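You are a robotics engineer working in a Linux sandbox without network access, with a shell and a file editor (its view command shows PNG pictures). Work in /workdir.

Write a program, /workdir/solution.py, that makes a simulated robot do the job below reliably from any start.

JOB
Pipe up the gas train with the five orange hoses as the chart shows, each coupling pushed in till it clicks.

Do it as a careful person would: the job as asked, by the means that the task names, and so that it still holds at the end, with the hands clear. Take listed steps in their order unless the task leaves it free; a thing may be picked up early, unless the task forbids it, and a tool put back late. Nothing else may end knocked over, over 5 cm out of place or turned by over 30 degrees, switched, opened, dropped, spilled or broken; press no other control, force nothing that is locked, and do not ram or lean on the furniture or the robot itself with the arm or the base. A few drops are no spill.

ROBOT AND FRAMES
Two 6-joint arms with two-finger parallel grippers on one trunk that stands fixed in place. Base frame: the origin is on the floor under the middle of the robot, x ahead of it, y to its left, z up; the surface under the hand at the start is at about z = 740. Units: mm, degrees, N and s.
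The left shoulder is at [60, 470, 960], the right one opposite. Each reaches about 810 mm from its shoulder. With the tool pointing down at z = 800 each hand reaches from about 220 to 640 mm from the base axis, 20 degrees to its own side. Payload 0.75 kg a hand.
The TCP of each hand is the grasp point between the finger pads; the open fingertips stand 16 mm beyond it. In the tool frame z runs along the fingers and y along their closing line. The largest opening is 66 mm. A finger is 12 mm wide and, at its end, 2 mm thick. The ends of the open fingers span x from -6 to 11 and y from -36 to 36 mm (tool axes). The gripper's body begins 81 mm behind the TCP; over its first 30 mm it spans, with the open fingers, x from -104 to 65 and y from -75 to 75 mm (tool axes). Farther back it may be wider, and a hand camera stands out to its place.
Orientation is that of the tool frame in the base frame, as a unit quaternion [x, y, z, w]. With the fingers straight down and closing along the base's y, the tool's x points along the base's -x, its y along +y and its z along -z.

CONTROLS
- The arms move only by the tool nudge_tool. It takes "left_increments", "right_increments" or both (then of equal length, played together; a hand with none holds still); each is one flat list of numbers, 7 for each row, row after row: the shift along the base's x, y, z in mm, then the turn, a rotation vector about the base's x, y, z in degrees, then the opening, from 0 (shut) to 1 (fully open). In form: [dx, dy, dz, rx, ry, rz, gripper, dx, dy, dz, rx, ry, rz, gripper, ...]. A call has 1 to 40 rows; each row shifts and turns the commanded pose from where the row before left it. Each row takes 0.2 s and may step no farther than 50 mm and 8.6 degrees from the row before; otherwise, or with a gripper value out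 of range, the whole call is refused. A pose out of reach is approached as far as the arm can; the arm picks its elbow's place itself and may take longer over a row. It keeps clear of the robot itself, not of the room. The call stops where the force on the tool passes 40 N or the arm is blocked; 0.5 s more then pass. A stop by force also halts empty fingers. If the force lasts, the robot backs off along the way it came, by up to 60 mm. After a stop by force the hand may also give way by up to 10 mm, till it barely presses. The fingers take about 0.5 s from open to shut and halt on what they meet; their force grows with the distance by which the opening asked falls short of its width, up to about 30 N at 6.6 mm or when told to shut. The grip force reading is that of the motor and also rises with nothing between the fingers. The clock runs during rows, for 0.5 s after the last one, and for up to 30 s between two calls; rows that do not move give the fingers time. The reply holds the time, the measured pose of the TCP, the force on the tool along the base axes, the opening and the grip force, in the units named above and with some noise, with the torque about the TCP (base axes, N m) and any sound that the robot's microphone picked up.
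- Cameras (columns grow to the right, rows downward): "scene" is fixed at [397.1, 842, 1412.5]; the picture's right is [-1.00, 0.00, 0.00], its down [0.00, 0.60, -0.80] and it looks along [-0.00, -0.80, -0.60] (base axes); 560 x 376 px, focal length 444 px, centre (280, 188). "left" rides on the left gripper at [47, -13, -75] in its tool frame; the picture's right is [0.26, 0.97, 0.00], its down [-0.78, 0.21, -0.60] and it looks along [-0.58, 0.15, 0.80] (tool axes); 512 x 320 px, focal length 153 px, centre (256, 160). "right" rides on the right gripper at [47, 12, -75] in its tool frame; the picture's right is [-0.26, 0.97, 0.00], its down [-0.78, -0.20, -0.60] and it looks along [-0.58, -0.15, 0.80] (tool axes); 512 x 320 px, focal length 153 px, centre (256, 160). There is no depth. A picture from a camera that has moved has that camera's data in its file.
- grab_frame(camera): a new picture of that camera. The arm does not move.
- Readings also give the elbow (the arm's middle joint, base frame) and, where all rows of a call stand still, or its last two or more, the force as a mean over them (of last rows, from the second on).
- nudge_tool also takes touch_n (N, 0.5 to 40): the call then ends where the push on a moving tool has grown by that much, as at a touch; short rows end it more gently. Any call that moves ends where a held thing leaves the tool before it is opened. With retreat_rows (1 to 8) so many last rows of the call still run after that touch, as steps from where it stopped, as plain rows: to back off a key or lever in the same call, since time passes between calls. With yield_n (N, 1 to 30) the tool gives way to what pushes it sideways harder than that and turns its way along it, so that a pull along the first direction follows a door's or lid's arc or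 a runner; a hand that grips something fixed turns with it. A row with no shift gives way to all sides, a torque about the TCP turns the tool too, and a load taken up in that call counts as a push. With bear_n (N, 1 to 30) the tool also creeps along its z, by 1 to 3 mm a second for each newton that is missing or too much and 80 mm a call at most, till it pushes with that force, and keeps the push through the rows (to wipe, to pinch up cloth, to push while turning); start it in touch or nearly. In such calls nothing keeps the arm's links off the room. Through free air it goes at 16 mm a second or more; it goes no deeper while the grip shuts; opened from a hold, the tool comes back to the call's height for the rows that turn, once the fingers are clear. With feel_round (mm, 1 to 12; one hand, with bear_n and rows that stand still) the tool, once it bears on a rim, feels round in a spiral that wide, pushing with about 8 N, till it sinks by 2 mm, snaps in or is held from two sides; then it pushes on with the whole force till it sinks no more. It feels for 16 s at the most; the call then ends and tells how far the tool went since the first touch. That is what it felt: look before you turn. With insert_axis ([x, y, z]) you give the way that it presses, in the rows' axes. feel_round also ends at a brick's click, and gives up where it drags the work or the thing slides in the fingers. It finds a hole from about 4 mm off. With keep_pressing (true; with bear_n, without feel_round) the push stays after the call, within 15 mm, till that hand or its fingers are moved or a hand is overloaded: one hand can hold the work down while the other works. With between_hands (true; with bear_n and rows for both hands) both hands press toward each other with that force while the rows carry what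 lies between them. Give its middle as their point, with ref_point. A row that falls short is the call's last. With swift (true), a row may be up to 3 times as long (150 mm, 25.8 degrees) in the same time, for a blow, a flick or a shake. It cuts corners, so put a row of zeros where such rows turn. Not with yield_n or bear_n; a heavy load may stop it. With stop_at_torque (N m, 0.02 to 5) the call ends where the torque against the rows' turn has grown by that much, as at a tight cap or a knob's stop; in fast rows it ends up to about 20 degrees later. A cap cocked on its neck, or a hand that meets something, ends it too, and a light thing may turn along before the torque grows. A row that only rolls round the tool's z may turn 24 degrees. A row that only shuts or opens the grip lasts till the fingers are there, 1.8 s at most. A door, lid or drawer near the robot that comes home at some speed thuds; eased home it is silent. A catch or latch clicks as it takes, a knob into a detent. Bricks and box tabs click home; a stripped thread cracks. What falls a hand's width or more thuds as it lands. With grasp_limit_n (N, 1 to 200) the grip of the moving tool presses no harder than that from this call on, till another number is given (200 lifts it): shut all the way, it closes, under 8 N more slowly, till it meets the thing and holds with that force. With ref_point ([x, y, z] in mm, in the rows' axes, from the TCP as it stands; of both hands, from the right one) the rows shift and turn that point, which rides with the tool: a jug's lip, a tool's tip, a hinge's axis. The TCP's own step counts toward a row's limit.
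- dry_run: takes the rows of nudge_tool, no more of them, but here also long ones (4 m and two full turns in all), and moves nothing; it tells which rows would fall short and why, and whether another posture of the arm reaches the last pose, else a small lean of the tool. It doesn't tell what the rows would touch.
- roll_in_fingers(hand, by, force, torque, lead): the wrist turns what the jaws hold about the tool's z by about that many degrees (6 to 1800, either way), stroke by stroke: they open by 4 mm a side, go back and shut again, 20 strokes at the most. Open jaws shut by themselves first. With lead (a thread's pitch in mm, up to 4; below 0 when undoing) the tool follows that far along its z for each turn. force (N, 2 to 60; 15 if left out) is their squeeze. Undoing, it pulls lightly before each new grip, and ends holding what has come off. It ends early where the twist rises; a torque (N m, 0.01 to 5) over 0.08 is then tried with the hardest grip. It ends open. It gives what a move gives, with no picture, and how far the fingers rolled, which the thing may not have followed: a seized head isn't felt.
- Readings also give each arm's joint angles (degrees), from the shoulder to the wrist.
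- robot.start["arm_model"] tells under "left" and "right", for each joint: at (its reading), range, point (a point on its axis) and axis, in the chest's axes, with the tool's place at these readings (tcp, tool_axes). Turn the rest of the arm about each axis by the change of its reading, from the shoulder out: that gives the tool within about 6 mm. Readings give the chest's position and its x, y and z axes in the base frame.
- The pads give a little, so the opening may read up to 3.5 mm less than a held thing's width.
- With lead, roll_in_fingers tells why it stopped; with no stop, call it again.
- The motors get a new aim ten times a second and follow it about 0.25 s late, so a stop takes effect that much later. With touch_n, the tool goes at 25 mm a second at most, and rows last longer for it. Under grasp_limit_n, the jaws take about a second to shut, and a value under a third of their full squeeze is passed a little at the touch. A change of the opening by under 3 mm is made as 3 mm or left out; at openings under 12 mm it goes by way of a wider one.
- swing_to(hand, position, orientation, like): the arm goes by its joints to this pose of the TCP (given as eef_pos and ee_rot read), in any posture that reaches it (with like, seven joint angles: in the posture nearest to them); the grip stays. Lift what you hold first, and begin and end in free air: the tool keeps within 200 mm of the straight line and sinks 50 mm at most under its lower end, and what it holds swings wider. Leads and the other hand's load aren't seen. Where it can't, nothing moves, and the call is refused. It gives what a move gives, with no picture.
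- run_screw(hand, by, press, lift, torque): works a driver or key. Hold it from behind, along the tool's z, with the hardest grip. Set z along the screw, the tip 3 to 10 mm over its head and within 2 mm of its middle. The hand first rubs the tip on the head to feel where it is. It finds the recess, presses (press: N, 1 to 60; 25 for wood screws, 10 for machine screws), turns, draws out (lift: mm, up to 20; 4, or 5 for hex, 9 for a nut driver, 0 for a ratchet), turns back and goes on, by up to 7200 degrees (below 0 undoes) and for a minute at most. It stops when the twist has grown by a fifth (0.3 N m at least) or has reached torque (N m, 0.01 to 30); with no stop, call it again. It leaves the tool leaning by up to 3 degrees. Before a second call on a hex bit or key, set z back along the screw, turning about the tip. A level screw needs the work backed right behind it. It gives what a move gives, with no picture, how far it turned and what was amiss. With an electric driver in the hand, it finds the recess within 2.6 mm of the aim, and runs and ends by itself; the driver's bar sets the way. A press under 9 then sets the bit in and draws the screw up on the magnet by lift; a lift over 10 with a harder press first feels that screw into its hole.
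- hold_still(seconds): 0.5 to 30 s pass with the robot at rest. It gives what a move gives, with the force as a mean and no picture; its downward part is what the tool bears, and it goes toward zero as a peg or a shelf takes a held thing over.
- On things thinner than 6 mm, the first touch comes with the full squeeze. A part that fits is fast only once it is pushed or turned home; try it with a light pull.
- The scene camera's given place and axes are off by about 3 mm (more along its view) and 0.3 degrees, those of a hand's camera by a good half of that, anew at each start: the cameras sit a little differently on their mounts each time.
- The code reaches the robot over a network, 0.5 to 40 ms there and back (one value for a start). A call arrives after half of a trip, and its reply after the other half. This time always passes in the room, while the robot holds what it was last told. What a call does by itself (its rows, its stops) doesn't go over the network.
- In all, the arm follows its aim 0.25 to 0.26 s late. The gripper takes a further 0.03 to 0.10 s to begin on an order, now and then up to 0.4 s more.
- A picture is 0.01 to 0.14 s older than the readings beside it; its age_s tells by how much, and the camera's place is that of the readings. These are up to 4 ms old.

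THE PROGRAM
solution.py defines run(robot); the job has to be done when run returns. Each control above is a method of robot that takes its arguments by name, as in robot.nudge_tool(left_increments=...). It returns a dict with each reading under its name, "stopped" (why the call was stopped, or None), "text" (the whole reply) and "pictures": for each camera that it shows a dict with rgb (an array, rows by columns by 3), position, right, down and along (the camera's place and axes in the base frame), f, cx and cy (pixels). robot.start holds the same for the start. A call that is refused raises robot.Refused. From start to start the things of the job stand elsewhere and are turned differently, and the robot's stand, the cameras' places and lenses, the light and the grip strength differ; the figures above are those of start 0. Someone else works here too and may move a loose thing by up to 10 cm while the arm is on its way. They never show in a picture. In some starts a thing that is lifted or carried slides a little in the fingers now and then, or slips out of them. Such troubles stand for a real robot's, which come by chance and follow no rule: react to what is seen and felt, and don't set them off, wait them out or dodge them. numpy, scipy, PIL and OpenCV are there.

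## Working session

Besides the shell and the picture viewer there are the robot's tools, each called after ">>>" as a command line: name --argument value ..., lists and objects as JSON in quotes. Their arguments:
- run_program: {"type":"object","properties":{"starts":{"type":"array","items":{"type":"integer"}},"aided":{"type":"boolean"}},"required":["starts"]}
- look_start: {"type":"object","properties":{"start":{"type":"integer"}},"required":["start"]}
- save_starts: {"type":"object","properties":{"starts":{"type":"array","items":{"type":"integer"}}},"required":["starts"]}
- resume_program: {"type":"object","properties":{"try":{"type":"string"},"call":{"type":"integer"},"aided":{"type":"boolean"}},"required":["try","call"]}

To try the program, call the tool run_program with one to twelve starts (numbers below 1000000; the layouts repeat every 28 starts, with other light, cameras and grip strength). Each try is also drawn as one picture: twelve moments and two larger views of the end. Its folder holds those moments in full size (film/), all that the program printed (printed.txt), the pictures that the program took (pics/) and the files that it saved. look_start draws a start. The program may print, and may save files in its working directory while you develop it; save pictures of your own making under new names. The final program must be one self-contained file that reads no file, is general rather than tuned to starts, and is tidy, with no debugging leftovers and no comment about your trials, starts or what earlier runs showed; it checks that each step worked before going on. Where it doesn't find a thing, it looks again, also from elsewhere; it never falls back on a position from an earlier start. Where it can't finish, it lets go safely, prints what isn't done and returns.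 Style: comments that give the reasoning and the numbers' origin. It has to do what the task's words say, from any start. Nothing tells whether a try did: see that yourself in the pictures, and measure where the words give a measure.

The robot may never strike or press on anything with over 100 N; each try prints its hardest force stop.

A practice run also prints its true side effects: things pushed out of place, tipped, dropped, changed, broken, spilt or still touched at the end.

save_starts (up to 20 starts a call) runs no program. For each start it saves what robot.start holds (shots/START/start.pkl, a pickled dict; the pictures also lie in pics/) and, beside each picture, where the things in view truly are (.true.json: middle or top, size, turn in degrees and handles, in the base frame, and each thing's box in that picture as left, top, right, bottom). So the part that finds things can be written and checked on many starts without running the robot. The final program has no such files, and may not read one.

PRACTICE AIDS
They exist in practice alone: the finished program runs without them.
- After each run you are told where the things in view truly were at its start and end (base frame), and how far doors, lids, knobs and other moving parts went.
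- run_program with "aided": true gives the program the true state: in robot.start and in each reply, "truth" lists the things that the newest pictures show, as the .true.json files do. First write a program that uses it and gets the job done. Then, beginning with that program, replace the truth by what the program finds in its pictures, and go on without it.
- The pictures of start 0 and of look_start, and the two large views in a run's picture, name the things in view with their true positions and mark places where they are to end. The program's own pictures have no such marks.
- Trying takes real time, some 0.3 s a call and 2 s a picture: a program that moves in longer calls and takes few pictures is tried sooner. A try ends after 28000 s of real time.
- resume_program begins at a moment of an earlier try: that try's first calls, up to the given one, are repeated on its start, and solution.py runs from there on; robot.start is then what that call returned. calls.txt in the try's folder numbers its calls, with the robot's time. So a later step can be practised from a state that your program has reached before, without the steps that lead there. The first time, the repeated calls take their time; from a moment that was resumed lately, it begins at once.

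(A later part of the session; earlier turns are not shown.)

View /workdir/tmp/a.png

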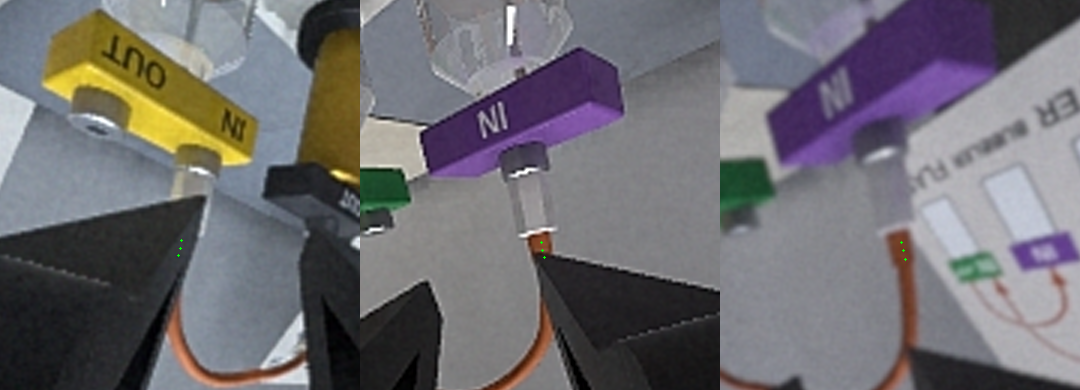

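```bash
cd /workdir && wc -l src/*.py && cat mk.sh && cat src/a_kin.py src/b_see.py
```

```text
  136 src/a_kin.py
  367 src/b_see.py
  279 src/c_find.py
  165 src/d_arm.py
  279 src/e_plan.py
  119 src/f_job.py
  257 src/g_plug.py
  115 src/h_job.py
 1717 total
#!/bin/bash
# usage: mk.sh [experiment]   -> dev build
cat src/*.py $1 dev/tap.py > solution.py; python -m py_compile solution.py && rm -rf __pycache__
"""Pipe up the gas train: five hoses, ten push-in couplings.

Units are mm, N and radians (degrees where a name or a call says so). "World" is the base frame
as pinned to the rack by the hand cameras; "read" poses are those that the motors report.
"""
from itertools import combinations
from typing import NamedTuple

import cv2
import numpy as np
from scipy.optimize import linear_sum_assignment
from scipy.spatial.transform import Rotation

UP = np.array([0., 0., 1.])
DEG = np.pi / 180
norm = np.linalg.norm


def unit(v):
    return v / np.maximum(norm(v, axis=-1, keepdims=True), 1e-9)


def turn(rotvec):
    return Rotation.from_rotvec(rotvec).as_matrix()


def turn_of(matrix):
    return Rotation.from_matrix(matrix).as_rotvec()


def heading(azimuth):
    return np.array([np.cos(azimuth), np.sin(azimuth), 0.])


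def azimuth_of(v):
    return np.arctan2(v[1], v[0])


def wrapped(angle):
    return (angle + np.pi) % (2 * np.pi) - np.pi


def level(v):
    return unit(v * [1, 1, 0])


def about(axis, angle):
    """Rotation matrices about the y (1) or z (2) axis, for any array of angles."""
    i, j = (axis + 1) % 3, (axis + 2) % 3
    m = np.zeros(np.shape(angle) + (3, 3))
    m[..., axis, axis] = 1
    m[..., i, i] = m[..., j, j] = np.cos(angle)
    m[..., j, i] = np.sin(angle)
    m[..., i, j] = -m[..., j, i]
    return m


def pointing(azimuth, pitch):
    """Tool axes with the fingers raised by pitch from straight down, toward the azimuth."""
    return about(2, azimuth) @ about(1, np.pi - pitch)


# ---------------------------------------------------------------- kinematics

# Link lengths and joint ranges (less a margin) as robot.start["arm_model"] gives them.
SHOULDER = {"left": np.array([60., 470., 960.]), "right": np.array([60., -470., 960.])}
OUTWARD = {"left": 1, "right": -1}
UPPER_ARM, CRANK, FOREARM, HAND = np.hypot(60, 300), np.arctan2(60, 300), 300., 199.8
JOINT_LOW = np.array([-170, -100, 6, -170, -100, -170]) * DEG
JOINT_HIGH = np.array([170, 66, 172, 170, 120, 170]) * DEG
JOINT_SIGN = {"left": np.array([-1, 1, 1, -1, 1, -1]), "right": np.ones(6)}
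LEVER = np.array([500., 500., 400., 130., 200., 40.])  # mm at the TCP for a radian of each joint


def chain(side, q):
    """Elbow, wrist, TCP, tool axes and the six joint axes, for joint angles of shape (..., 6)."""
    q = np.moveaxis(np.asarray(q), -1, 0)
    waist = about(2, q[0])
    elbow = SHOULDER[side] + (waist @ about(1, q[1] + CRANK))[..., 2] * UPPER_ARM
    fore = waist @ about(1, q[1] + q[2])
    wrist = elbow + fore[..., 2] * FOREARM
    rolled = fore @ about(2, q[3])
    tool = rolled @ about(1, q[4]) @ about(2, q[5])
    axes = [waist[..., 2], waist[..., 1], waist[..., 1], fore[..., 2], rolled[..., 1], tool[..., 2]]
    return elbow, wrist, wrist + tool[..., 2] * HAND, tool, axes


def forward(side, q):
    return chain(side, q)[2:4]


def jacobian(side, q, point=None):
    """Shift of a point on the tool (the TCP if none) and the tool's turn, for each joint."""
    elbow, wrist, tcp, _, axes = chain(side, q)
    pivots = np.array([SHOULDER[side], SHOULDER[side], elbow, wrist, wrist, wrist])
    axes = np.array(axes)
    return np.c_[np.cross(axes, (tcp if point is None else point) - pivots), axes].T


def inverse(side, tcp, tool):
    """All joint solutions within range, elbow up: the wrist may be flipped either way."""
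    reach = tcp - tool[:, 2] * HAND - SHOULDER[side]
    span = norm(reach)
    if not 120 < span < UPPER_ARM + FOREARM - 6:
        return []
    waist, lean = np.arctan2(reach[1], reach[0]), np.arctan2(np.hypot(*reach[:2]), reach[2])
    upper = lean - np.arccos((UPPER_ARM**2 + span**2 - FOREARM**2) / (2 * UPPER_ARM * span))
    fore = lean + np.arccos((FOREARM**2 + span**2 - UPPER_ARM**2) / (2 * FOREARM * span))
    m = (about(2, waist) @ about(1, fore)).T @ tool
    found = [np.array([waist, upper - CRANK, fore - upper + CRANK, np.arctan2(s * m[1, 2], s * m[0, 2]),
                       s * np.arccos(np.clip(m[2, 2], -1, 1)), np.arctan2(s * m[2, 1], -s * m[2, 0])])
             for s in (1, -1)]
    return [q for q in found if (q > JOINT_LOW).all() and (q < JOINT_HIGH).all()]


def follow(side, q, goal, tool, stiffness=8., point=np.zeros(3)):
    """Joint angles near q that bring a point of the tool to the goal, with these tool axes.
    Damped, so that a straight wrist does not spin for a small turn; the position counts most."""
    start, weight = q, np.array([1, 1, 1, 60, 60, 60.])
    for _ in range(4):
        tcp, axes = forward(side, q)
        miss = np.r_[goal - tcp - axes @ point, turn_of(tool @ axes.T)] * weight
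        jac = jacobian(side, q, tcp + axes @ point) * weight[:, None]
        step = np.linalg.solve(jac.T @ jac + stiffness**2 * np.eye(6), jac.T @ miss + stiffness**2 * (start - q))
        q = np.clip(q + step, JOINT_LOW, JOINT_HIGH)
    return q


def line(side, q, goal, tool=None, point=np.zeros(3)):
    """A joint path from q on which a point of the tool goes straight to the goal."""
    tcp, axes = forward(side, q)
    start, spin = tcp + axes @ point, np.zeros(3) if tool is None else turn_of(tool @ axes.T)
    count, path = int(max(norm(goal - start) / 15, norm(spin) / (5 * DEG))) + 1, [q]
    for share in np.arange(1, count + 1) / count:
        path.append(follow(side, path[-1], start + share * (goal - start), turn(share * spin) @ axes, point=point))
    return np.array(path[1:])


# ---------------------------------------------------------------- the things of the job

# The rack, measured in the pictures. Its frame: y along the row of vessels, x away from the
# robot, origin on the floor under its middle.
TABLE, SOCKET_TOP, PITCH = 740., 866., 115.
HEAD_HALF, HEAD_BEVEL = np.array([16., 37., 9.1]), 2.5
RING_RADIUS, RING_HEIGHT, BORE_RADIUS = 9.35, 10., 3.5
VESSELS = ["NITROGEN", "WASHER", "TRAP", "DRYER", "BUBBLER", "FLASK"]  # from +y to -y
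# Hue, its tolerance and the least saturation of each vessel's head; the first is black.
HEAD_COLOURS = [None, (49, 10, .55), (358, 11, .45), (218, 16, .5), (275, 22, .35), (138, 28, .35)]
HEADS = np.array([[0, (2.5 - k) * PITCH, SOCKET_TOP - RING_HEIGHT - HEAD_HALF[2]] for k in range(6)])
PORTS = {f"{VESSELS[k]} {name}": np.array([0, HEADS[k, 1] + offset, SOCKET_TOP])
         for k, pairs in enumerate([[("OUT", 0)]] + [[("IN", 22), ("OUT", -22)]] * 3
                                   + [[("IN", 0)], [("IN", 22), ("OUT", -22)]])
         for name, offset in pairs}

# A coupling. Its frame: origin in the middle of the white hex nut, z toward the stem's tip.
NUT_HALF, NUT_CORNER, NUT_FLAT, NUT_BEVEL = 11.1, 8.05, 7., .8
STEM_RADIUS, TIP = 3.3, 23.8
SLEEVE_LENGTH, SLEEVE_RADII, HOSE_RADIUS, HOSE_LENGTH = 11., (4.7, 3.9), 3.5, 320.
SPAN = HOSE_LENGTH + 2 * (SLEEVE_LENGTH + NUT_HALF)  # from nut to nut of a straight hose


# ---------------------------------------------------------------- pictures

def ramp(x, width):
    """A soft step from 0 to 1 around x = 0."""
    return np.clip(x / width + .5, 0, 1).astype(np.float32)


class View:
    """A picture with its camera's place (eye) and axes (right, down, along as columns)."""

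    def __init__(self, picture):
        self.image = picture["rgb"].astype(np.float32)
        self.size = np.array(self.image.shape[1::-1])
        self.focal, self.centre = picture["f"], np.array([picture["cx"], picture["cy"]])
        self.eye = np.array(picture["position"], float)
        self.axes = Rotation.from_matrix(np.c_[picture["right"], picture["down"], picture["along"]]).as_matrix()
        self.clear = np.ones(self.size[::-1], np.float32)  # where no finger is in the way
        smooth = cv2.GaussianBlur(self.image, (0, 0), .7) / 255
        hue, self.saturation, self.value = cv2.split(cv2.cvtColor(smooth, cv2.COLOR_RGB2HSV))
        self.red, self.pale = smooth[..., 0].copy(), smooth.min(2)
        self.orange = ramp(11 - abs(hue - 19), 3) * ramp(self.saturation - .45, .12) * (self.value > .08)
        self.heads = [ramp(.45 - self.value, .1) * ramp(.35 - self.saturation, .1)]
        for centre, spread, least in HEAD_COLOURS[1:]:
            self.heads.append(ramp(spread - abs((hue - centre + 180) % 360 - 180), 4)
                              * ramp(self.saturation - least, .12) * (self.value > .06))

    def depth(self, points):
        return (points - self.eye) @ self.axes[:, 2]

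    def project(self, points):
        local = (points - self.eye) @ self.axes
        return local[..., :2] / np.maximum(local[..., 2:], 1) * self.focal + self.centre

    def sees(self, points, border=3):
        pixels = self.project(points)
        return ((self.depth(points) > 15) & (pixels > border).all(-1) & (pixels < self.size - border).all(-1)
                & (sample(self.clear, pixels) > .5))

    def ray(self, pixels):
        flat = (np.asarray(pixels) - self.centre) / self.focal
        return unit(np.concatenate([flat, np.ones_like(flat[..., :1])], -1) @ self.axes.T)


def sample(image, pixels):
    """Image values at pixels of any shape (..., 2); zero outside the picture."""
    flat = (pixels.reshape(-1, 2) - .5).astype(np.float32)
    count = len(flat)
    flat = np.resize(flat, (count // 1024 + 1, 1024, 2))
    values = cv2.remap(image, flat, None, cv2.INTER_LINEAR)
    return values.reshape((-1,) + image.shape[2:])[:count].reshape(pixels.shape[:-1] + image.shape[2:])


class Outline:
    """Points on a model's visible edges, each with its tangent, outward direction and kind."""

    def __init__(self):
        self.parts = []

    def add(self, points, tangent, outward, kind, shown=True):
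        points = np.atleast_2d(points)
        columns = [np.broadcast_to(c, (len(points), 3)) for c in (points, tangent, outward)]
        table = np.column_stack(columns + [np.full(len(points), kind)])
        self.parts.append(table[np.broadcast_to(shown, len(points))])

    def arrays(self):
        table = np.vstack(self.parts)
        return table[:, :3], table[:, 3:6], table[:, 6:9], table[:, 9].astype(int)


def fit_edges(views, model, origin, axes, pivot, prior, schedule, x=np.zeros(6)):
    """Shift and turn (about pivot) a model till its outline lies on the pictures' edges.

    Each outline point weighs all edges within reach of it, the nearer and stronger the more; the
    schedule narrows reach and tolerance (pixels) step by step. prior is the covariance of the six
    numbers sought. Returns them, their information matrix and each kind's share of found edges.
    """
    hold = np.linalg.inv(prior)
    for reach, tolerance in schedule:
        spin = turn(x[3:])
        at, frame = pivot + x[:3] + spin @ (origin - pivot), spin @ axes
        rows = [edge_candidates(view, model, at, frame, pivot + x[:3], reach, tolerance > 2) for view in views]
        jac, offsets, strength, kinds = [np.concatenate(column) for column in zip(*rows)]
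        step = np.zeros(6)
        for _ in range(6):
            weight = strength * np.exp(-.5 * ((offsets - (jac @ step)[:, None]) / tolerance)**2)
            total = weight.sum(1)
            target = (weight * offsets).sum(1) / (total + 1e-9)
            trust = total / (total + .15) / (3 * tolerance**2)  # neighbouring points err alike
            information = jac.T @ (jac * trust[:, None])
            step = np.linalg.solve(information + hold, jac.T @ (trust * target) - hold @ x)
        x = x + step
    return x, information, kinds, np.minimum(total, 1)


def edge_candidates(view, model, origin, axes, pivot, reach, coarse):
    """For each outline point: how it moves across its edge with the model, and the places and
    strengths of the picture's edges on the line across."""
    points, tangents, outward, kinds = model.outline((view.eye - origin) @ axes, coarse)
    points = origin + points @ axes.T
    shown = view.sees(points)
    points, tangents, outward, kinds = points[shown], tangents[shown] @ axes.T, outward[shown] @ axes.T, kinds[shown]
    pixels = view.project(points)
    along = unit(view.project(points + .1 * tangents) - pixels)
    across = along[:, ::-1] * [-1, 1]
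    across *= np.sign(((view.project(points + .1 * outward) - pixels) * across).sum(1))[:, None]
    offsets = np.arange(-reach - 2, reach + 2.1, .5)
    line = pixels[:, None] + offsets[:, None] * across[:, None]
    colour = sum(sample(view.image, line + s * along[:, None]) for s in (-.8, 0, .8)) / 3
    change = colour[:, 5:-3] - colour[:, 3:-5]
    contrast = norm(change, axis=2) / (colour[:, 4:-4].mean(2) + 25)
    before, after = np.roll(contrast, 1, 1), np.roll(contrast, -1, 1)
    peak = (contrast >= before) & (contrast > after)
    peak[:, [0, -1]] = False
    places = offsets[4:-4] + peak * .25 * (after - before) / np.maximum(2 * contrast - before - after, 1e-6)
    strength = peak * model.likely(view, kinds, line, change.sum(2)) * contrast**2 / (contrast**2 + model.FAINT**2)
    normal = across @ view.axes[:, :2].T - np.outer((across * (pixels - view.centre)).sum(1) / view.focal, view.axes[:, 2])
    normal *= (view.focal / view.depth(points))[:, None]
    return np.c_[normal, np.cross(points - pivot, normal)], places, strength, kinds


class RackModel:
    """The heads' outlines (kinds 0 to 5, by head) and the socket rings."""
    RING_FOOT, BORE, RING = 10, 20, 21  # a ring's foot lies on head number kind - RING_FOOT
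    FAINT = .12  # an edge with this change of colour per pixel counts half

    def __init__(self, plugged=()):
        self.plugged = plugged

    def outline(self, eye, coarse):
        edges, inner = Outline(), HEAD_HALF - HEAD_BEVEL
        for k, centre in enumerate(HEADS):
            seen_from = eye - centre
            for axis, count in enumerate((5, 14, 4)):
                i, j = (axis + 1) % 3, (axis + 2) % 3
                for si, sj in ((1, 1), (1, -1), (-1, 1), (-1, -1)):
                    if (seen_from[i] * si > HEAD_HALF[i]) == (seen_from[j] * sj > HEAD_HALF[j]):
                        continue  # an edge is on the outline where just one of its faces shows
                    p = np.zeros((count, 3))
                    p[:, axis] = np.linspace(-1, 1, count) * (HEAD_HALF[axis] - 3.5)
                    p[:, i], p[:, j] = si * inner[i], sj * inner[j]
                    out = unit(np.cross(np.eye(3)[axis], p - seen_from))
                    out *= np.sign(out[:, i] * si + out[:, j] * sj)[:, None]
                    edges.add(centre + p + out * HEAD_BEVEL, np.eye(3)[axis], out, k)
        angles = np.arange(16) * np.pi / 8
        radial = np.c_[np.cos(angles), np.sin(angles), 0 * angles]
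        tangent = np.cross(UP, radial)
        for name, centre in ({} if coarse else PORTS).items():
            seen_from = eye - centre
            toward = level(seen_from)
            front, free = radial @ toward, name not in self.plugged
            edges.add(centre + radial * BORE_RADIUS, tangent, radial, self.BORE, free and seen_from[2] > .2 * norm(seen_from))
            edges.add(centre + radial * RING_RADIUS - UP * RING_HEIGHT, tangent, radial,
                      self.RING_FOOT + VESSELS.index(name.split()[0]), (front > .2) & (seen_from[2] > 0))
            edges.add(centre + radial * (RING_RADIUS - .3) - UP * .3, tangent, radial, self.RING,
                      (front < -.1) & (free and seen_from[2] > 0))
            sine = min(RING_RADIUS / norm(seen_from[:2]), 1)
            for s in (1, -1):
                out = s * np.cross(UP, toward) * np.sqrt(1 - sine**2) + toward * sine
                edges.add(centre + out * RING_RADIUS - np.outer([.25, .45, .65, .85], UP) * RING_HEIGHT, UP, out, self.RING)
        arrays = edges.arrays()
        shown = ~self.hidden(eye, arrays[0])
        return [a[shown] for a in arrays]

    @staticmethod
    def hidden(eye, points):
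        """Which points have a head or a ring between them and the eye."""
        sight = eye - points
        sight[abs(sight) < 1e-6] = 1e-6
        near, far = [(HEADS[:, None] + s * (HEAD_HALF - 1) - points) / sight for s in (-1, 1)]
        enter, leave = np.minimum(near, far).max(2), np.maximum(near, far).min(2)
        by_head = ((leave > enter) & (enter > 0) & (enter < 1)).any(0)
        off = points[:, :2] - np.array(list(PORTS.values()))[:, None, :2]
        length = (sight[:, :2]**2).sum(1)
        nearest = -(off * sight[:, :2]).sum(2) / length
        half = np.sqrt(np.maximum((RING_RADIUS + .7)**2 - ((off + nearest[..., None] * sight[:, :2])**2).sum(2), 0) / length)
        low, high = np.sort([(z - points[:, 2]) / sight[:, 2] for z in (SOCKET_TOP - RING_HEIGHT, SOCKET_TOP + .7)], 0)
        enter, leave = np.maximum(nearest - half, low), np.minimum(nearest + half, high)
        return by_head | ((leave > enter) & (enter > 0) & (norm(off, axis=2) > RING_RADIUS + 1)).any(0)

    def likely(self, view, kinds, line, brightening):
        """A head's edge has its colour on one side only; black, and a bore, are the darker side."""
        colour = np.zeros(line.shape[:2])
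        for k, mask in enumerate(view.heads):
            rows = (kinds == k) | (kinds == self.RING_FOOT + k)
            colour[rows] = sample(mask, line[rows])
        inside, outside, kinds = colour[:, :-8], colour[:, 8:], kinds[:, None]
        return np.select([kinds == 0, kinds < self.RING_FOOT, kinds == self.RING_FOOT, kinds < self.BORE, kinds == self.BORE],
                         [inside * (brightening > 0), inside * (1 - outside), outside * (brightening < 0),
                          outside * (1 - inside), brightening > 0], 1.)


def head_points():
    """Points on the top and front of each head, shape (6, n, 3)."""
    top = [[x, y, HEAD_HALF[2]] for x in (-12, 12) for y in (-32, -16, 0, 16, 32)]
    front = [[-HEAD_HALF[0], y, 0] for y in (-32, 0, 32)]
    return HEADS[:, None] + np.array(top + front)


def find_rack(views):
    """The rack's origin and axes that put the most heads on their colours.

    The chart's labels have the same colours but not the heads' spacing. The masks are widened by
    the 12 mm or so that an uncalibrated hand camera errs by.
    """
    step, best = 4., (-1,)
    xs, ys = np.arange(300, 801, step), np.arange(-750, 751, step)
    grid = np.stack(np.broadcast_arrays(xs[:, None], ys, SOCKET_TOP - RING_HEIGHT - 3), -1)
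    maps = np.zeros((5,) + grid.shape[:2], np.float32)
    for view in views:
        pixels, shown = view.project(grid), view.sees(grid)
        for k in range(5):
            mask = sample(view.heads[k + 1], pixels) * shown
            inside = cv2.blur(mask, (17, 9))
            maps[k] += cv2.GaussianBlur(np.clip(inside - 1.3 * cv2.blur(mask, (41, 33)), 0, .4), (0, 0), 2) / .4
    for yaw in np.arange(-30, 31, 1.5) * DEG:
        total = 0
        for k in range(5):
            dx, dy = about(2, yaw)[:2, 1] * HEADS[k + 1, 1] / step
            total = total + np.sqrt(cv2.warpAffine(maps[k], np.array([[1, 0, -dy], [0, 1, -dx]]), maps[k].shape[::-1]))
        i, j = np.unravel_index(total.argmax(), total.shape)
        best = max(best, (total[i, j], xs[i], ys[j], yaw))
    return np.array([best[1], best[2], 0.]), about(2, best[3])


def rough_turn(view, origin, axes):
    """The turn of the rack about the camera, up to 9 degrees a way, that best puts the coloured
    heads on their colours and the gaps between them off these."""
    heads = origin + head_points()[1:] @ axes.T
    around = origin + (HEADS[1:, None] + [[0, 52, 0], [0, -52, 0], [32, 0, 14], [-30, 0, -12]]) @ axes.T
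    masks = [cv2.GaussianBlur(mask, (0, 0), 2) for mask in view.heads[1:]]
    best = np.zeros(3)
    for span, step in ((9, 1.5), (1, .5)):
        ticks = np.arange(-span, span + .1, step) * DEG
        turns = best + np.stack(np.meshgrid(ticks, ticks, ticks), -1).reshape(-1, 3)
        spins, score = turn(turns).transpose(0, 2, 1), -(norm(turns, axis=1) / (15 * DEG))**2
        for mask, on, off in zip(masks, heads, around):
            for points, weight in ((on, 1), (off, -.5)):
                score += weight * sample(mask, view.project(view.eye + (points - view.eye) @ spins)).mean(1)
        best = turns[score.argmax()]
    return best


# ---------------------------------------------------------------- calibration

# One finger's hull in tool axes, y counted outward from its pad; measured from its silhouettes.
FINGER = np.array([[-6, .5, 16], [9.5, .5, 16], [9.5, 3, 16], [16, 22, -27], [20, 37, -36], [22, 38, -50],
                   [24, 36, -68], [15, 5, -68], [-20, 7, -60]])


class Calibration:
    """A Kalman filter for where the rack stands and how each arm truly sits.

    The motors' readings miss the hand by degrees, but nearly all of that is a fixed offset on each
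    joint, and the rest the camera's seat. Every picture of the rack refines these.
    State: the rack's shift and turn (6), then for each arm its joint offsets (6) and its camera's
    shift and turn in tool axes (6).
    """
    FIRST = {"left": 6, "right": 18}
    SCATTER = np.diag([.4] * 3 + [.12 * DEG] * 3)**2  # what changes from posture to posture

    def __init__(self, start):
        self.mounts = {}
        for side in self.FIRST:
            view = View(start["pictures"][side])
            tool = Rotation.from_quat(start[side + "_ee_rot"]).as_matrix()
            self.mounts[side] = (view.eye - start[side + "_eef_pos"]) @ tool, tool.T @ view.axes
        self.begin(np.zeros(3), np.eye(3))

    def begin(self, origin, axes):
        self.guess, self.state = (origin, axes), np.zeros(30)
        arm = [*np.array([.7, .5, .5, 2.5, 2.5, 2.5]) * DEG, 1.5, 1.5, 1.5, *[.2 * DEG] * 3]
        self.cov = np.diag([30, 30, .01, 1e-4, 1e-4, 4 * DEG] + arm + arm)**2

    def rack(self):
        return self.guess[0] + self.state[:3], about(2, self.state[5]) @ self.guess[1]

    def offsets(self, side):
        return self.state[self.FIRST[side]:][:6]

    def mount(self, side):
        """The camera's place and axes in tool axes."""
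        seat = self.state[self.FIRST[side] + 6:][:6]
        return self.mounts[side][0] + seat[:3], turn(seat[3:]) @ self.mounts[side][1]

    def adopt(self, view, side, q, width):
        """Note which hand took a fresh picture, at which read joint angles, and what its fingers hide."""
        tool = view.axes @ self.mounts[side][1].T
        view.side, view.q = side, follow(side, q, view.eye - tool @ self.mounts[side][0], tool, 2.)
        view.eye, view.axes = self.mount(side)
        hidden = np.zeros(view.size[::-1], np.uint8)
        for s in (1, -1):
            corners = view.project((FINGER + [0, width / 2, 0]) * [1, s, 1])
            cv2.fillConvexPoly(hidden, cv2.convexHull(corners.round().astype(np.int32)), 1)
        view.clear = 1 - hidden.astype(np.float32)
        self.place(view)

    def place(self, view):
        """Put the view's camera where the filter expects it."""
        tcp, tool = forward(view.side, view.q + self.offsets(view.side))
        eye, axes = self.mount(view.side)
        view.eye, view.axes = tcp + tool @ eye, tool @ axes

    def tool_pose(self, view):
        eye, axes = self.mount(view.side)
        tool = view.axes @ axes.T
        return view.eye - tool @ eye, tool

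    def effect(self, view):
        """How the state moves the rack as this camera sees it: shift and turn about the eye."""
        first, q = self.FIRST[view.side], view.q + self.offsets(view.side)
        effect = np.zeros((6, 30))
        effect[:, :6] = np.eye(6)
        effect[:3, 5] = np.cross(UP, view.eye - self.rack()[0])
        effect[:, first:first + 6] = -jacobian(view.side, q, view.eye)
        effect[:, first + 6:first + 12] = -np.kron(np.eye(2), forward(view.side, q)[1])
        return effect

    def update(self, view, plugged=()):
        """Fit the rack in a view, learn from it and correct the view's pose. False if not seen."""
        self.place(view)
        effect, (origin, axes) = self.effect(view), self.rack()
        expected = effect @ self.cov @ effect.T + self.SCATTER
        schedule, first = [(4, 1.5), (3, .8), (2, .5)], np.zeros(6)
        if np.trace(expected[3:, 3:]) > (1.2 * DEG)**2 or np.trace(expected[:3, :3]) > 6**2:
            first[3:] = rough_turn(view, origin, axes)
            schedule = [(14, 7), (10, 4), (8, 3)] + schedule
        else:
            schedule = [(6, 2.5)] + schedule
        x, information, kinds, found = fit_edges([view], RackModel(plugged), origin, axes, view.eye,
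                                                 expected, schedule, first)
        found = found[kinds < 6]
        hold = np.linalg.inv(expected)
        view.fit = found.mean() if len(found) else 0, len(found), x @ hold @ x
        if len(found) < 25 or found.mean() < .36 or x @ hold @ x > 40:
            return False
        gain = self.cov @ effect.T @ hold
        self.state = self.state + gain @ x
        self.cov = self.cov - gain @ (expected - np.linalg.inv(hold + information)) @ gain.T
        seen_at, seen_axes = view.eye + x[:3] + turn(x[3:]) @ (origin - view.eye), turn(x[3:]) @ axes
        origin, axes = self.rack()
        view.eye, view.axes = origin + axes @ (seen_axes.T @ (view.eye - seen_at)), axes @ seen_axes.T @ view.axes
        return True
```

```bash
cd /workdir && cat src/c_find.py
```

```text
# ---------------------------------------------------------------- finding couplings

class CouplingModel:
    """The edges of nut, stem and sleeve. The nut has flats toward its y axis."""
    PLAIN, SLEEVE, BEVEL, REAR = range(4)
    FAINT = .08  # in the hand's shadow the nut is nearly as grey as the table

    def outline(self, eye, coarse):
        edges, toward = Outline(), level(eye)
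        side, distance = np.cross(UP, toward), norm(eye[:2])
        shade = 6.5 * eye[2] / max(distance, 1)  # how much of stem or sleeve the nut hides
        for s in (1, -1):
            out = s * side + toward * 4 / distance
            along = np.linspace(1.5, TIP - NUT_HALF - 2.5, 6)
            edges.add(out * STEM_RADIUS + np.outer(NUT_HALF + along, UP), UP, out, self.PLAIN, along > -shade)
            along = np.linspace(.12, .88, 5) * SLEEVE_LENGTH
            radii = np.interp(along, [0, SLEEVE_LENGTH], SLEEVE_RADII)
            edges.add(np.outer(radii, out) - np.outer(NUT_HALF + along, UP), UP, out, self.SLEEVE, along > shade)
        angles = np.linspace(-.6, .6, 5)
        rim = np.outer(np.cos(angles), toward) * np.sign(TIP - eye[2]) + np.outer(np.sin(angles), side)
        edges.add(rim * (STEM_RADIUS - .7) + UP * TIP, np.cross(UP, rim), UP, self.PLAIN)
        corners = np.array([heading(k * 60 * DEG) for k in range(6)]) * NUT_CORNER
        middles = (corners + np.roll(corners, -1, 0)) / 2
        facing = ((eye - middles) * middles).sum(1) > .06 * norm(eye) * NUT_FLAT
        for k in range(6):
            inner = facing[k] and facing[k - 1]
            edges.add(corners[k] + np.outer(np.linspace(-.8, .8, 5) * NUT_HALF, UP), UP, unit(corners[k]),
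                      self.PLAIN, (facing[k] or facing[k - 1]) and not (inner and coarse))
            flat = unit(corners[(k + 1) % 6] - corners[k])
            points = middles[k] + np.outer([-2.3, 0, 2.3], flat)
            free = abs(points @ side) > SLEEVE_RADII[0] + .5
            edges.add(points + UP * NUT_HALF, flat, UP, self.PLAIN, facing[k] | free & (eye[2] > NUT_HALF))
            edges.add(points - UP * (NUT_HALF - NUT_BEVEL), flat, -UP, self.BEVEL, facing[k] and not coarse)
            edges.add(points * (1 - NUT_BEVEL / NUT_FLAT) - UP * NUT_HALF, flat, -UP, self.REAR,
                      free & ~facing[k] if eye[2] < -NUT_HALF else facing[k])
        return edges.arrays()

    def likely(self, view, kinds, line, brightening):
        """The nut's rear bevel catches the light. Taking one of its edges for the other would
        misjudge the nut's length, and so its distance, by 2 per cent."""
        orange = sample(view.orange, line)
        inside, outside, kinds = orange[:, :-8], orange[:, 8:], kinds[:, None]
        return np.select([kinds == self.SLEEVE, kinds == self.BEVEL, kinds == self.REAR],
                         [inside * (1 - outside), brightening > 0, brightening < 0], 1 - inside)


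class Coupling:
    """A coupling's place: the nut's centre, and its frame, whose z is the way the stem points."""

    def __init__(self, centre, axis, flat=UP):
        across = unit(np.cross(flat + [1e-3, 2e-3, 0], axis))
        self.centre, self.frame = centre, np.c_[across, np.cross(axis, across), axis]
        self.score, self.trouble = 0., 0.  # how surely it is seen, and how awkwardly it lies

    @property
    def tip(self):
        return self.centre + self.axis * TIP

    @property
    def axis(self):
        return self.frame[:, 2]

    @property
    def lying(self):
        return self.centre[2] < TABLE + 22 and abs(self.axis[2]) < .35

    def moved(self, origin, axes):
        """The same coupling, given in a frame that has this origin and these axes."""
        return Coupling(origin + axes @ self.centre, axes @ self.axis, axes @ self.frame[:, 1])

    def within(self, origin, axes):
        return self.moved(-origin @ axes, axes.T)

    def fit(self, views, shift, spin, reach=4, axes=np.eye(3)):
        """A copy refined by the edges in the views; its score is the share of edges found. shift and
        spin (degrees) are the doubts in its place and turn: one number, or one for each of the axes."""
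        prior = np.zeros((6, 6))
        prior[:3, :3] = axes * np.square(shift) @ axes.T
        prior[3:, 3:] = axes * np.square(spin) @ axes.T * DEG**2 + np.outer(self.axis, self.axis) * (6 * DEG)**2
        schedule = [step for step in [(9, 4.5), (6, 2.5), (4, 1.5), (3, .8), (2, .5), (2, .5)] if step[0] <= reach]
        x, _, _, found = fit_edges(views, CouplingModel(), self.centre, self.frame, self.centre, prior, schedule)
        fitted = Coupling(self.centre + x[:3], *(turn(x[3:]) @ self.frame).T[:0:-1])
        fitted.score = found.mean() if len(found) else 0.
        return fitted

    def fit_any_roll(self, *how):
        """The same where it is not known which way the nut's flats face."""
        return surest(Coupling(self.centre, self.axis, turn(self.axis * roll * DEG) @ self.frame[:, 1]).fit(*how)
                      for roll in (0, 15, 30, 45))

    def laid(self):
        """Flat on the table, if it seems nearly so: the table tells better than a picture."""
        if abs(self.centre[2] - TABLE - NUT_FLAT) > 4 or abs(self.axis[2]) > .2:
            return self
        return Coupling(self.centre * [1, 1, 0] + UP * (TABLE + NUT_FLAT), level(self.axis))


def surest(couplings):
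    return max(couplings, key=lambda c: c.score, default=None)


# Probes around the place where the hose enters the nut: mm toward the tip, and across.
PROBES = np.array([[-3, 0], [-8, 0], [-14, 0], [-21, 0],  # hose
                   [4, 3], [4, -3], [11, 3], [11, -3], [18, 3], [18, -3],  # nut
                   [4, 13], [4, -13], [16, 13], [16, -13], [28, 7], [28, -7], [-7, 10], [-7, -10]], np.float32)


def end_score(view, pixels, along, across):
    """How much the picture looks like a hose ending in a nut, from 0 to 1. along and across are
    the pixel steps of a millimetre. The hose's own red tells how bright white is just there."""
    probes = pixels[..., None, :] + PROBES[:, :1] * along[..., None, :] + PROBES[:, 1:] * across[..., None, :]
    orange, pale = sample(view.orange, probes), sample(view.pale, probes)
    white = sample(view.red, probes[..., :4, :]).mean(-1) + .02
    nut, around = pale[..., 4:10].mean(-1) / white, pale[..., 10:] / white[..., None]
    contrast = ramp(abs(nut[..., None] - around) - .14, .2).mean(-1)
    return (orange[..., :4].mean(-1)**2 * (1 - orange[..., 4:10].mean(-1))**3 * (1 - orange[..., 10:].mean(-1))**2
            * ramp(nut - .68, .55) * (.2 + .8 * contrast))


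def coupling_score(views, centres, axes):
    """The views' joint support for couplings at these places; near views that see them side-on count most."""
    support, weights = 0, .3
    for view in views:
        rears, sight = centres - axes * NUT_HALF, unit(centres - view.eye)
        pixels, normal = view.project(rears), np.cross(axes, sight)
        along, across = view.project(rears + axes) - pixels, view.project(rears + unit(normal)) - pixels
        weight = (view.sees(centres) & view.sees(rears - axes * 12)) * np.minimum(2 * norm(along, axis=-1), 1) * norm(normal, axis=-1)
        support, weights = support + weight * end_score(view, pixels, along, across), weights + weight
    return support / weights


def hose_ends(view):
    """Pixels and picture directions of all that looks like a hose's end."""
    solid = (view.orange > .5).astype(np.uint8)
    rim = cv2.morphologyEx(solid, cv2.MORPH_GRADIENT, np.ones((2, 2), np.uint8)) > 0
    bright = cv2.dilate(view.pale, np.ones((5, 5), np.uint8)) > .5 * cv2.dilate(view.red * solid, np.ones((3, 3), np.uint8))
    pixels = np.argwhere(rim & bright & (view.clear > 0))[:, ::-1].astype(np.float32)
    # The hose's width gives the scale; its direction is sought.
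    radius = cv2.dilate(cv2.distanceTransform(solid, cv2.DIST_L2, 3), np.ones((9, 9), np.uint8))
    scale = np.maximum(sample(radius, pixels) - .3, 1.1)[:, None, None] / SLEEVE_RADII[1]
    ways = np.array([heading(a)[:2] for a in np.arange(24) * 15 * DEG], np.float32)
    scores = np.max([end_score(view, pixels[:, None], ways * scale * size, ways[:, ::-1] * [-1, 1] * scale)
                     for size in (.6, 1.)], 0) if len(pixels) else np.zeros((0, 1))
    ends = []
    for k in np.argsort(-scores.max(1)):
        if scores[k].max() < .3 or len(ends) == 24:
            break
        way = ways[scores[k].argmax()]
        if all(norm(pixels[k] - p) > 12 * scale[k].item() or way @ w < 0 for p, w in ends):
            ends.append((pixels[k], way))
    return ends


def find_couplings(views, allowed):
    """Couplings in the region where allowed(points) holds, best first.

    A hose end in one picture leaves a distance and a slant open. Either it lies on the table, or
    the other views settle them; the edges decide between the two.
    """
    guesses, slants = [], np.linspace(-48, 48, 9)[:, None] * DEG
    for view in views:
        for pixel, way in hose_ends(view):
            ray = view.ray(pixel)
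            sideways = unit(view.ray(pixel + way) - ray)
            rears = view.eye + np.outer(np.arange(70, 1500, 4), ray)
            rears = rears[allowed(rears) & (rears[:, 2] > TABLE + 12)]
            slanted = np.cos(slants) * sideways + np.sin(slants) * ray
            slanted = slanted[slanted[:, 2] < .2]  # a loose end does not point up
            options = [((rears[:, None] + slanted * NUT_HALF).reshape(-1, 3), np.tile(slanted, (len(rears), 1)), False)]
            if ray[2] < -.2:
                rears = view.eye + np.outer((TABLE + NUT_FLAT + np.array([0, 4, 8, 12]) - view.eye[2]) / ray[2], ray)
                rears, flat = rears[allowed(rears)], unit(sideways - ray * sideways[2] / ray[2])
                options.append((rears + flat * NUT_HALF, np.tile(flat, (len(rears), 1)), True))
            for centres, axes, lying in options:
                if len(centres):
                    scores = coupling_score(views, centres, axes) - lying * .006 * (centres[:, 2] - TABLE - NUT_FLAT)
                    guesses.append((scores.max(), lying, Coupling(centres[scores.argmax()], axes[scores.argmax()])))
    found, tried = [], []
    for score, lying, c in sorted(guesses, key=lambda guess: -guess[0]):
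        if score > .25 and not any(lying == other and norm(c.centre - at) < 6 for at, other in tried):
            tried.append((c.centre, lying))
            c = c.fit(views, (3, 3, 1.5), (4, 4, 12)) if lying else c.fit_any_roll(views, 3, 12)
            c.score = np.sqrt(coupling_score(views, c.centre, c.axis)) * ramp(c.score - .4, .5) * (1 if c.lying else .8)
            found.append(c)
    kept = []
    for c in sorted(found, key=lambda c: -c.score):
        if c.score > .2 and all(norm(c.centre - other.centre) > 13 for other in kept):
            kept.append(c)
    return kept


def awkwardness(coupling, couplings, views):
    """A cost for a doubtful coupling, and for a hose or nut where the fingers would come down."""
    across = unit(np.cross(coupling.axis, UP))
    fingers = coupling.centre - UP * 2 + [a * coupling.axis + b * across for a in (-12, -4, 4) for b in (-17, -12, 12, 17)]
    shown = np.array([view.sees(fingers) for view in views])
    orange = (shown * [sample(view.orange, view.project(fingers)) for view in views]).sum(0) / (shown.sum(0) + .5)
    crowded = any(norm(fingers - c.centre, axis=1).min() < 13 for c in couplings if c is not coupling and c.lying)
    return 4 * orange.max() + 3 * crowded + 4 * (not coupling.lying) + 6 * max(.7 - coupling.score, 0)


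def standing(views, top):
    """How high a nut stands over the socket at top, or None if the views show none there."""
    c = surest(Coupling(top + UP * (NUT_HALF + gap), -UP, heading(0)).fit_any_roll(views, (.7, .7, 2), 2) for gap in (0, 4, 8))
    sleeve = c.centre + np.outer(NUT_HALF + np.array([4, 7, 10]), UP)
    orange = np.max([sample(view.orange, view.project(sleeve)).mean() for view in views])
    print("   standing %.2f orange %.2f gap %.1f" % (c.score, orange, c.centre[2] - NUT_HALF - top[2])) #D
    return c.centre[2] - NUT_HALF - top[2] if c.score > .3 and orange > .4 else None


def refind(coupling, view, radius):
    """The coupling as a near view shows it, within radius of where it was thought to be, or None.
    One view says little about distance, so that stays near the old estimate, or the table's."""
    normal = UP if coupling.lying else unit(coupling.centre - view.eye)
    side = unit(np.cross(normal, coupling.axis))
    ticks = np.arange(-radius, radius + .1, 2.)
    u, v, angle = [g.reshape(-1, 1) for g in np.meshgrid(ticks, ticks, np.arange(-30, 31, 10) * DEG)]
    centres, axes = coupling.centre + u * side + v * np.cross(side, normal), turn(angle * normal) @ coupling.axis
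    scores = coupling_score([view], centres, axes) * np.exp(-(u**2 + v**2) / (2 * radius)**2 - angle**2 / 2)[:, 0]
    best = scores.argmax()
    tries, doubts = [], np.c_[side, np.cross(normal, side), normal]
    for c, spin, handicap in ((coupling, 3, 0), (Coupling(centres[best], axes[best], coupling.frame[:, 1]), 8, .06)):
        c = c.laid().fit_any_roll([view], (2.5, 2.5, 1), (2, 2, spin), 6, doubts)
        support = coupling_score([view], c.centre, c.axis)
        c.score = (c.score + .5 * support - handicap) * (support > .08)
        tries.append(c)
    best = surest(tries)
    print("   refind %.2f" % scores.max(), [round(c.score, 2) for c in tries], best.centre - coupling.centre, best.axis, coupling.axis) #D
    return best if best.score > .5 else None


def hose_gaps(view):
    """Each pixel's distance from a hose. Far off, a hose is two pixels wide and loses its colour,
    but it is still more orange than what lies around it."""
    light = np.log(cv2.GaussianBlur(view.image, (0, 0), .6) + 15)
    warmth = np.clip((light[..., :2] - light[..., 1:]) * [1.5, 1.2] * 60 + 128, 0, 255)
    around = np.dstack([cv2.medianBlur(warmth[..., k].astype(np.uint8), 15) for k in range(2)])
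    thin = ((warmth - around).min(2) > 6.5) & (view.value > .15)
    return cv2.distanceTransform((~thin & (view.orange < .3)).astype(np.uint8), cv2.DIST_L2, 3)


def trace(views, start, way):
    """Follow a hose in the views from a nut's rear face to its other coupling.

    A beam search lays smooth curves of the hose's length, 10 mm at a time, and keeps those that run
    on orange in most views. Returns the curve, the coupling and how well the views bear them out.
    """
    step, beam = 10., 500
    gaps = [hose_gaps(view) for view in views]
    bends = np.array([[0., 0.]] + [heading(k * 2 * np.pi / count)[:2] * size
                                   for size, count in ((.12, 6), (.27, 10), (.5, 12)) for k in range(count)])

    def misfit(points):
        """0 on the hose and 1 well off it, over the views; what a view can't see counts half."""
        return np.mean([np.where(view.sees(points), np.minimum(
            sample(gap, view.project(points)) * view.depth(points) / view.focal / 5, 1), .5)
            for view, gap in zip(views, gaps)], 0)

    curves, ways, costs, best = np.array([[start, start + way * step]]), np.array([way]), np.zeros(1), (np.inf,)
    for count in range(2, int((HOSE_LENGTH + 60) / step)):
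        side = unit(np.cross(ways, [.36, .48, .8]))
        onward = unit(ways[:, None] + bends[:, :1] * side[:, None] + bends[:, 1:] * np.cross(ways, side)[:, None])
        points = curves[:, -1:] + step * onward
        total = costs[:, None] + misfit(points) + .9 * (bends**2).sum(1) + np.maximum(TABLE + 2 - points[..., 2], 0) / 3
        points, onward, total = points.reshape(-1, 3), onward.reshape(-1, 3), total.ravel()
        order = np.argsort(total)[:beam * 8]
        cells = np.c_[points[order] / 4, onward[order] * 4].round()  # alike curves would crowd out the rest
        order = order[np.sort(np.unique(cells, axis=0, return_index=True)[1])[:beam]]
        curves = np.concatenate([curves[order // len(bends)], points[order, None]], 1)
        ways, costs = onward[order], total[order]
        for past in (-3, 0, 3) if count * step > HOSE_LENGTH else ():
            centres = curves[:, -1] + ways * (NUT_HALF + past)
            support = coupling_score(views, centres, ways)
            merit = costs / count - .4 * support
            k = merit.argmin()
            best = min(best, (merit[k], curves[k], Coupling(centres[k], ways[k])), key=lambda b: b[0])
    return best[1], best[2].fit(views, 3, 8), 1 - misfit(best[1]).mean()
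```

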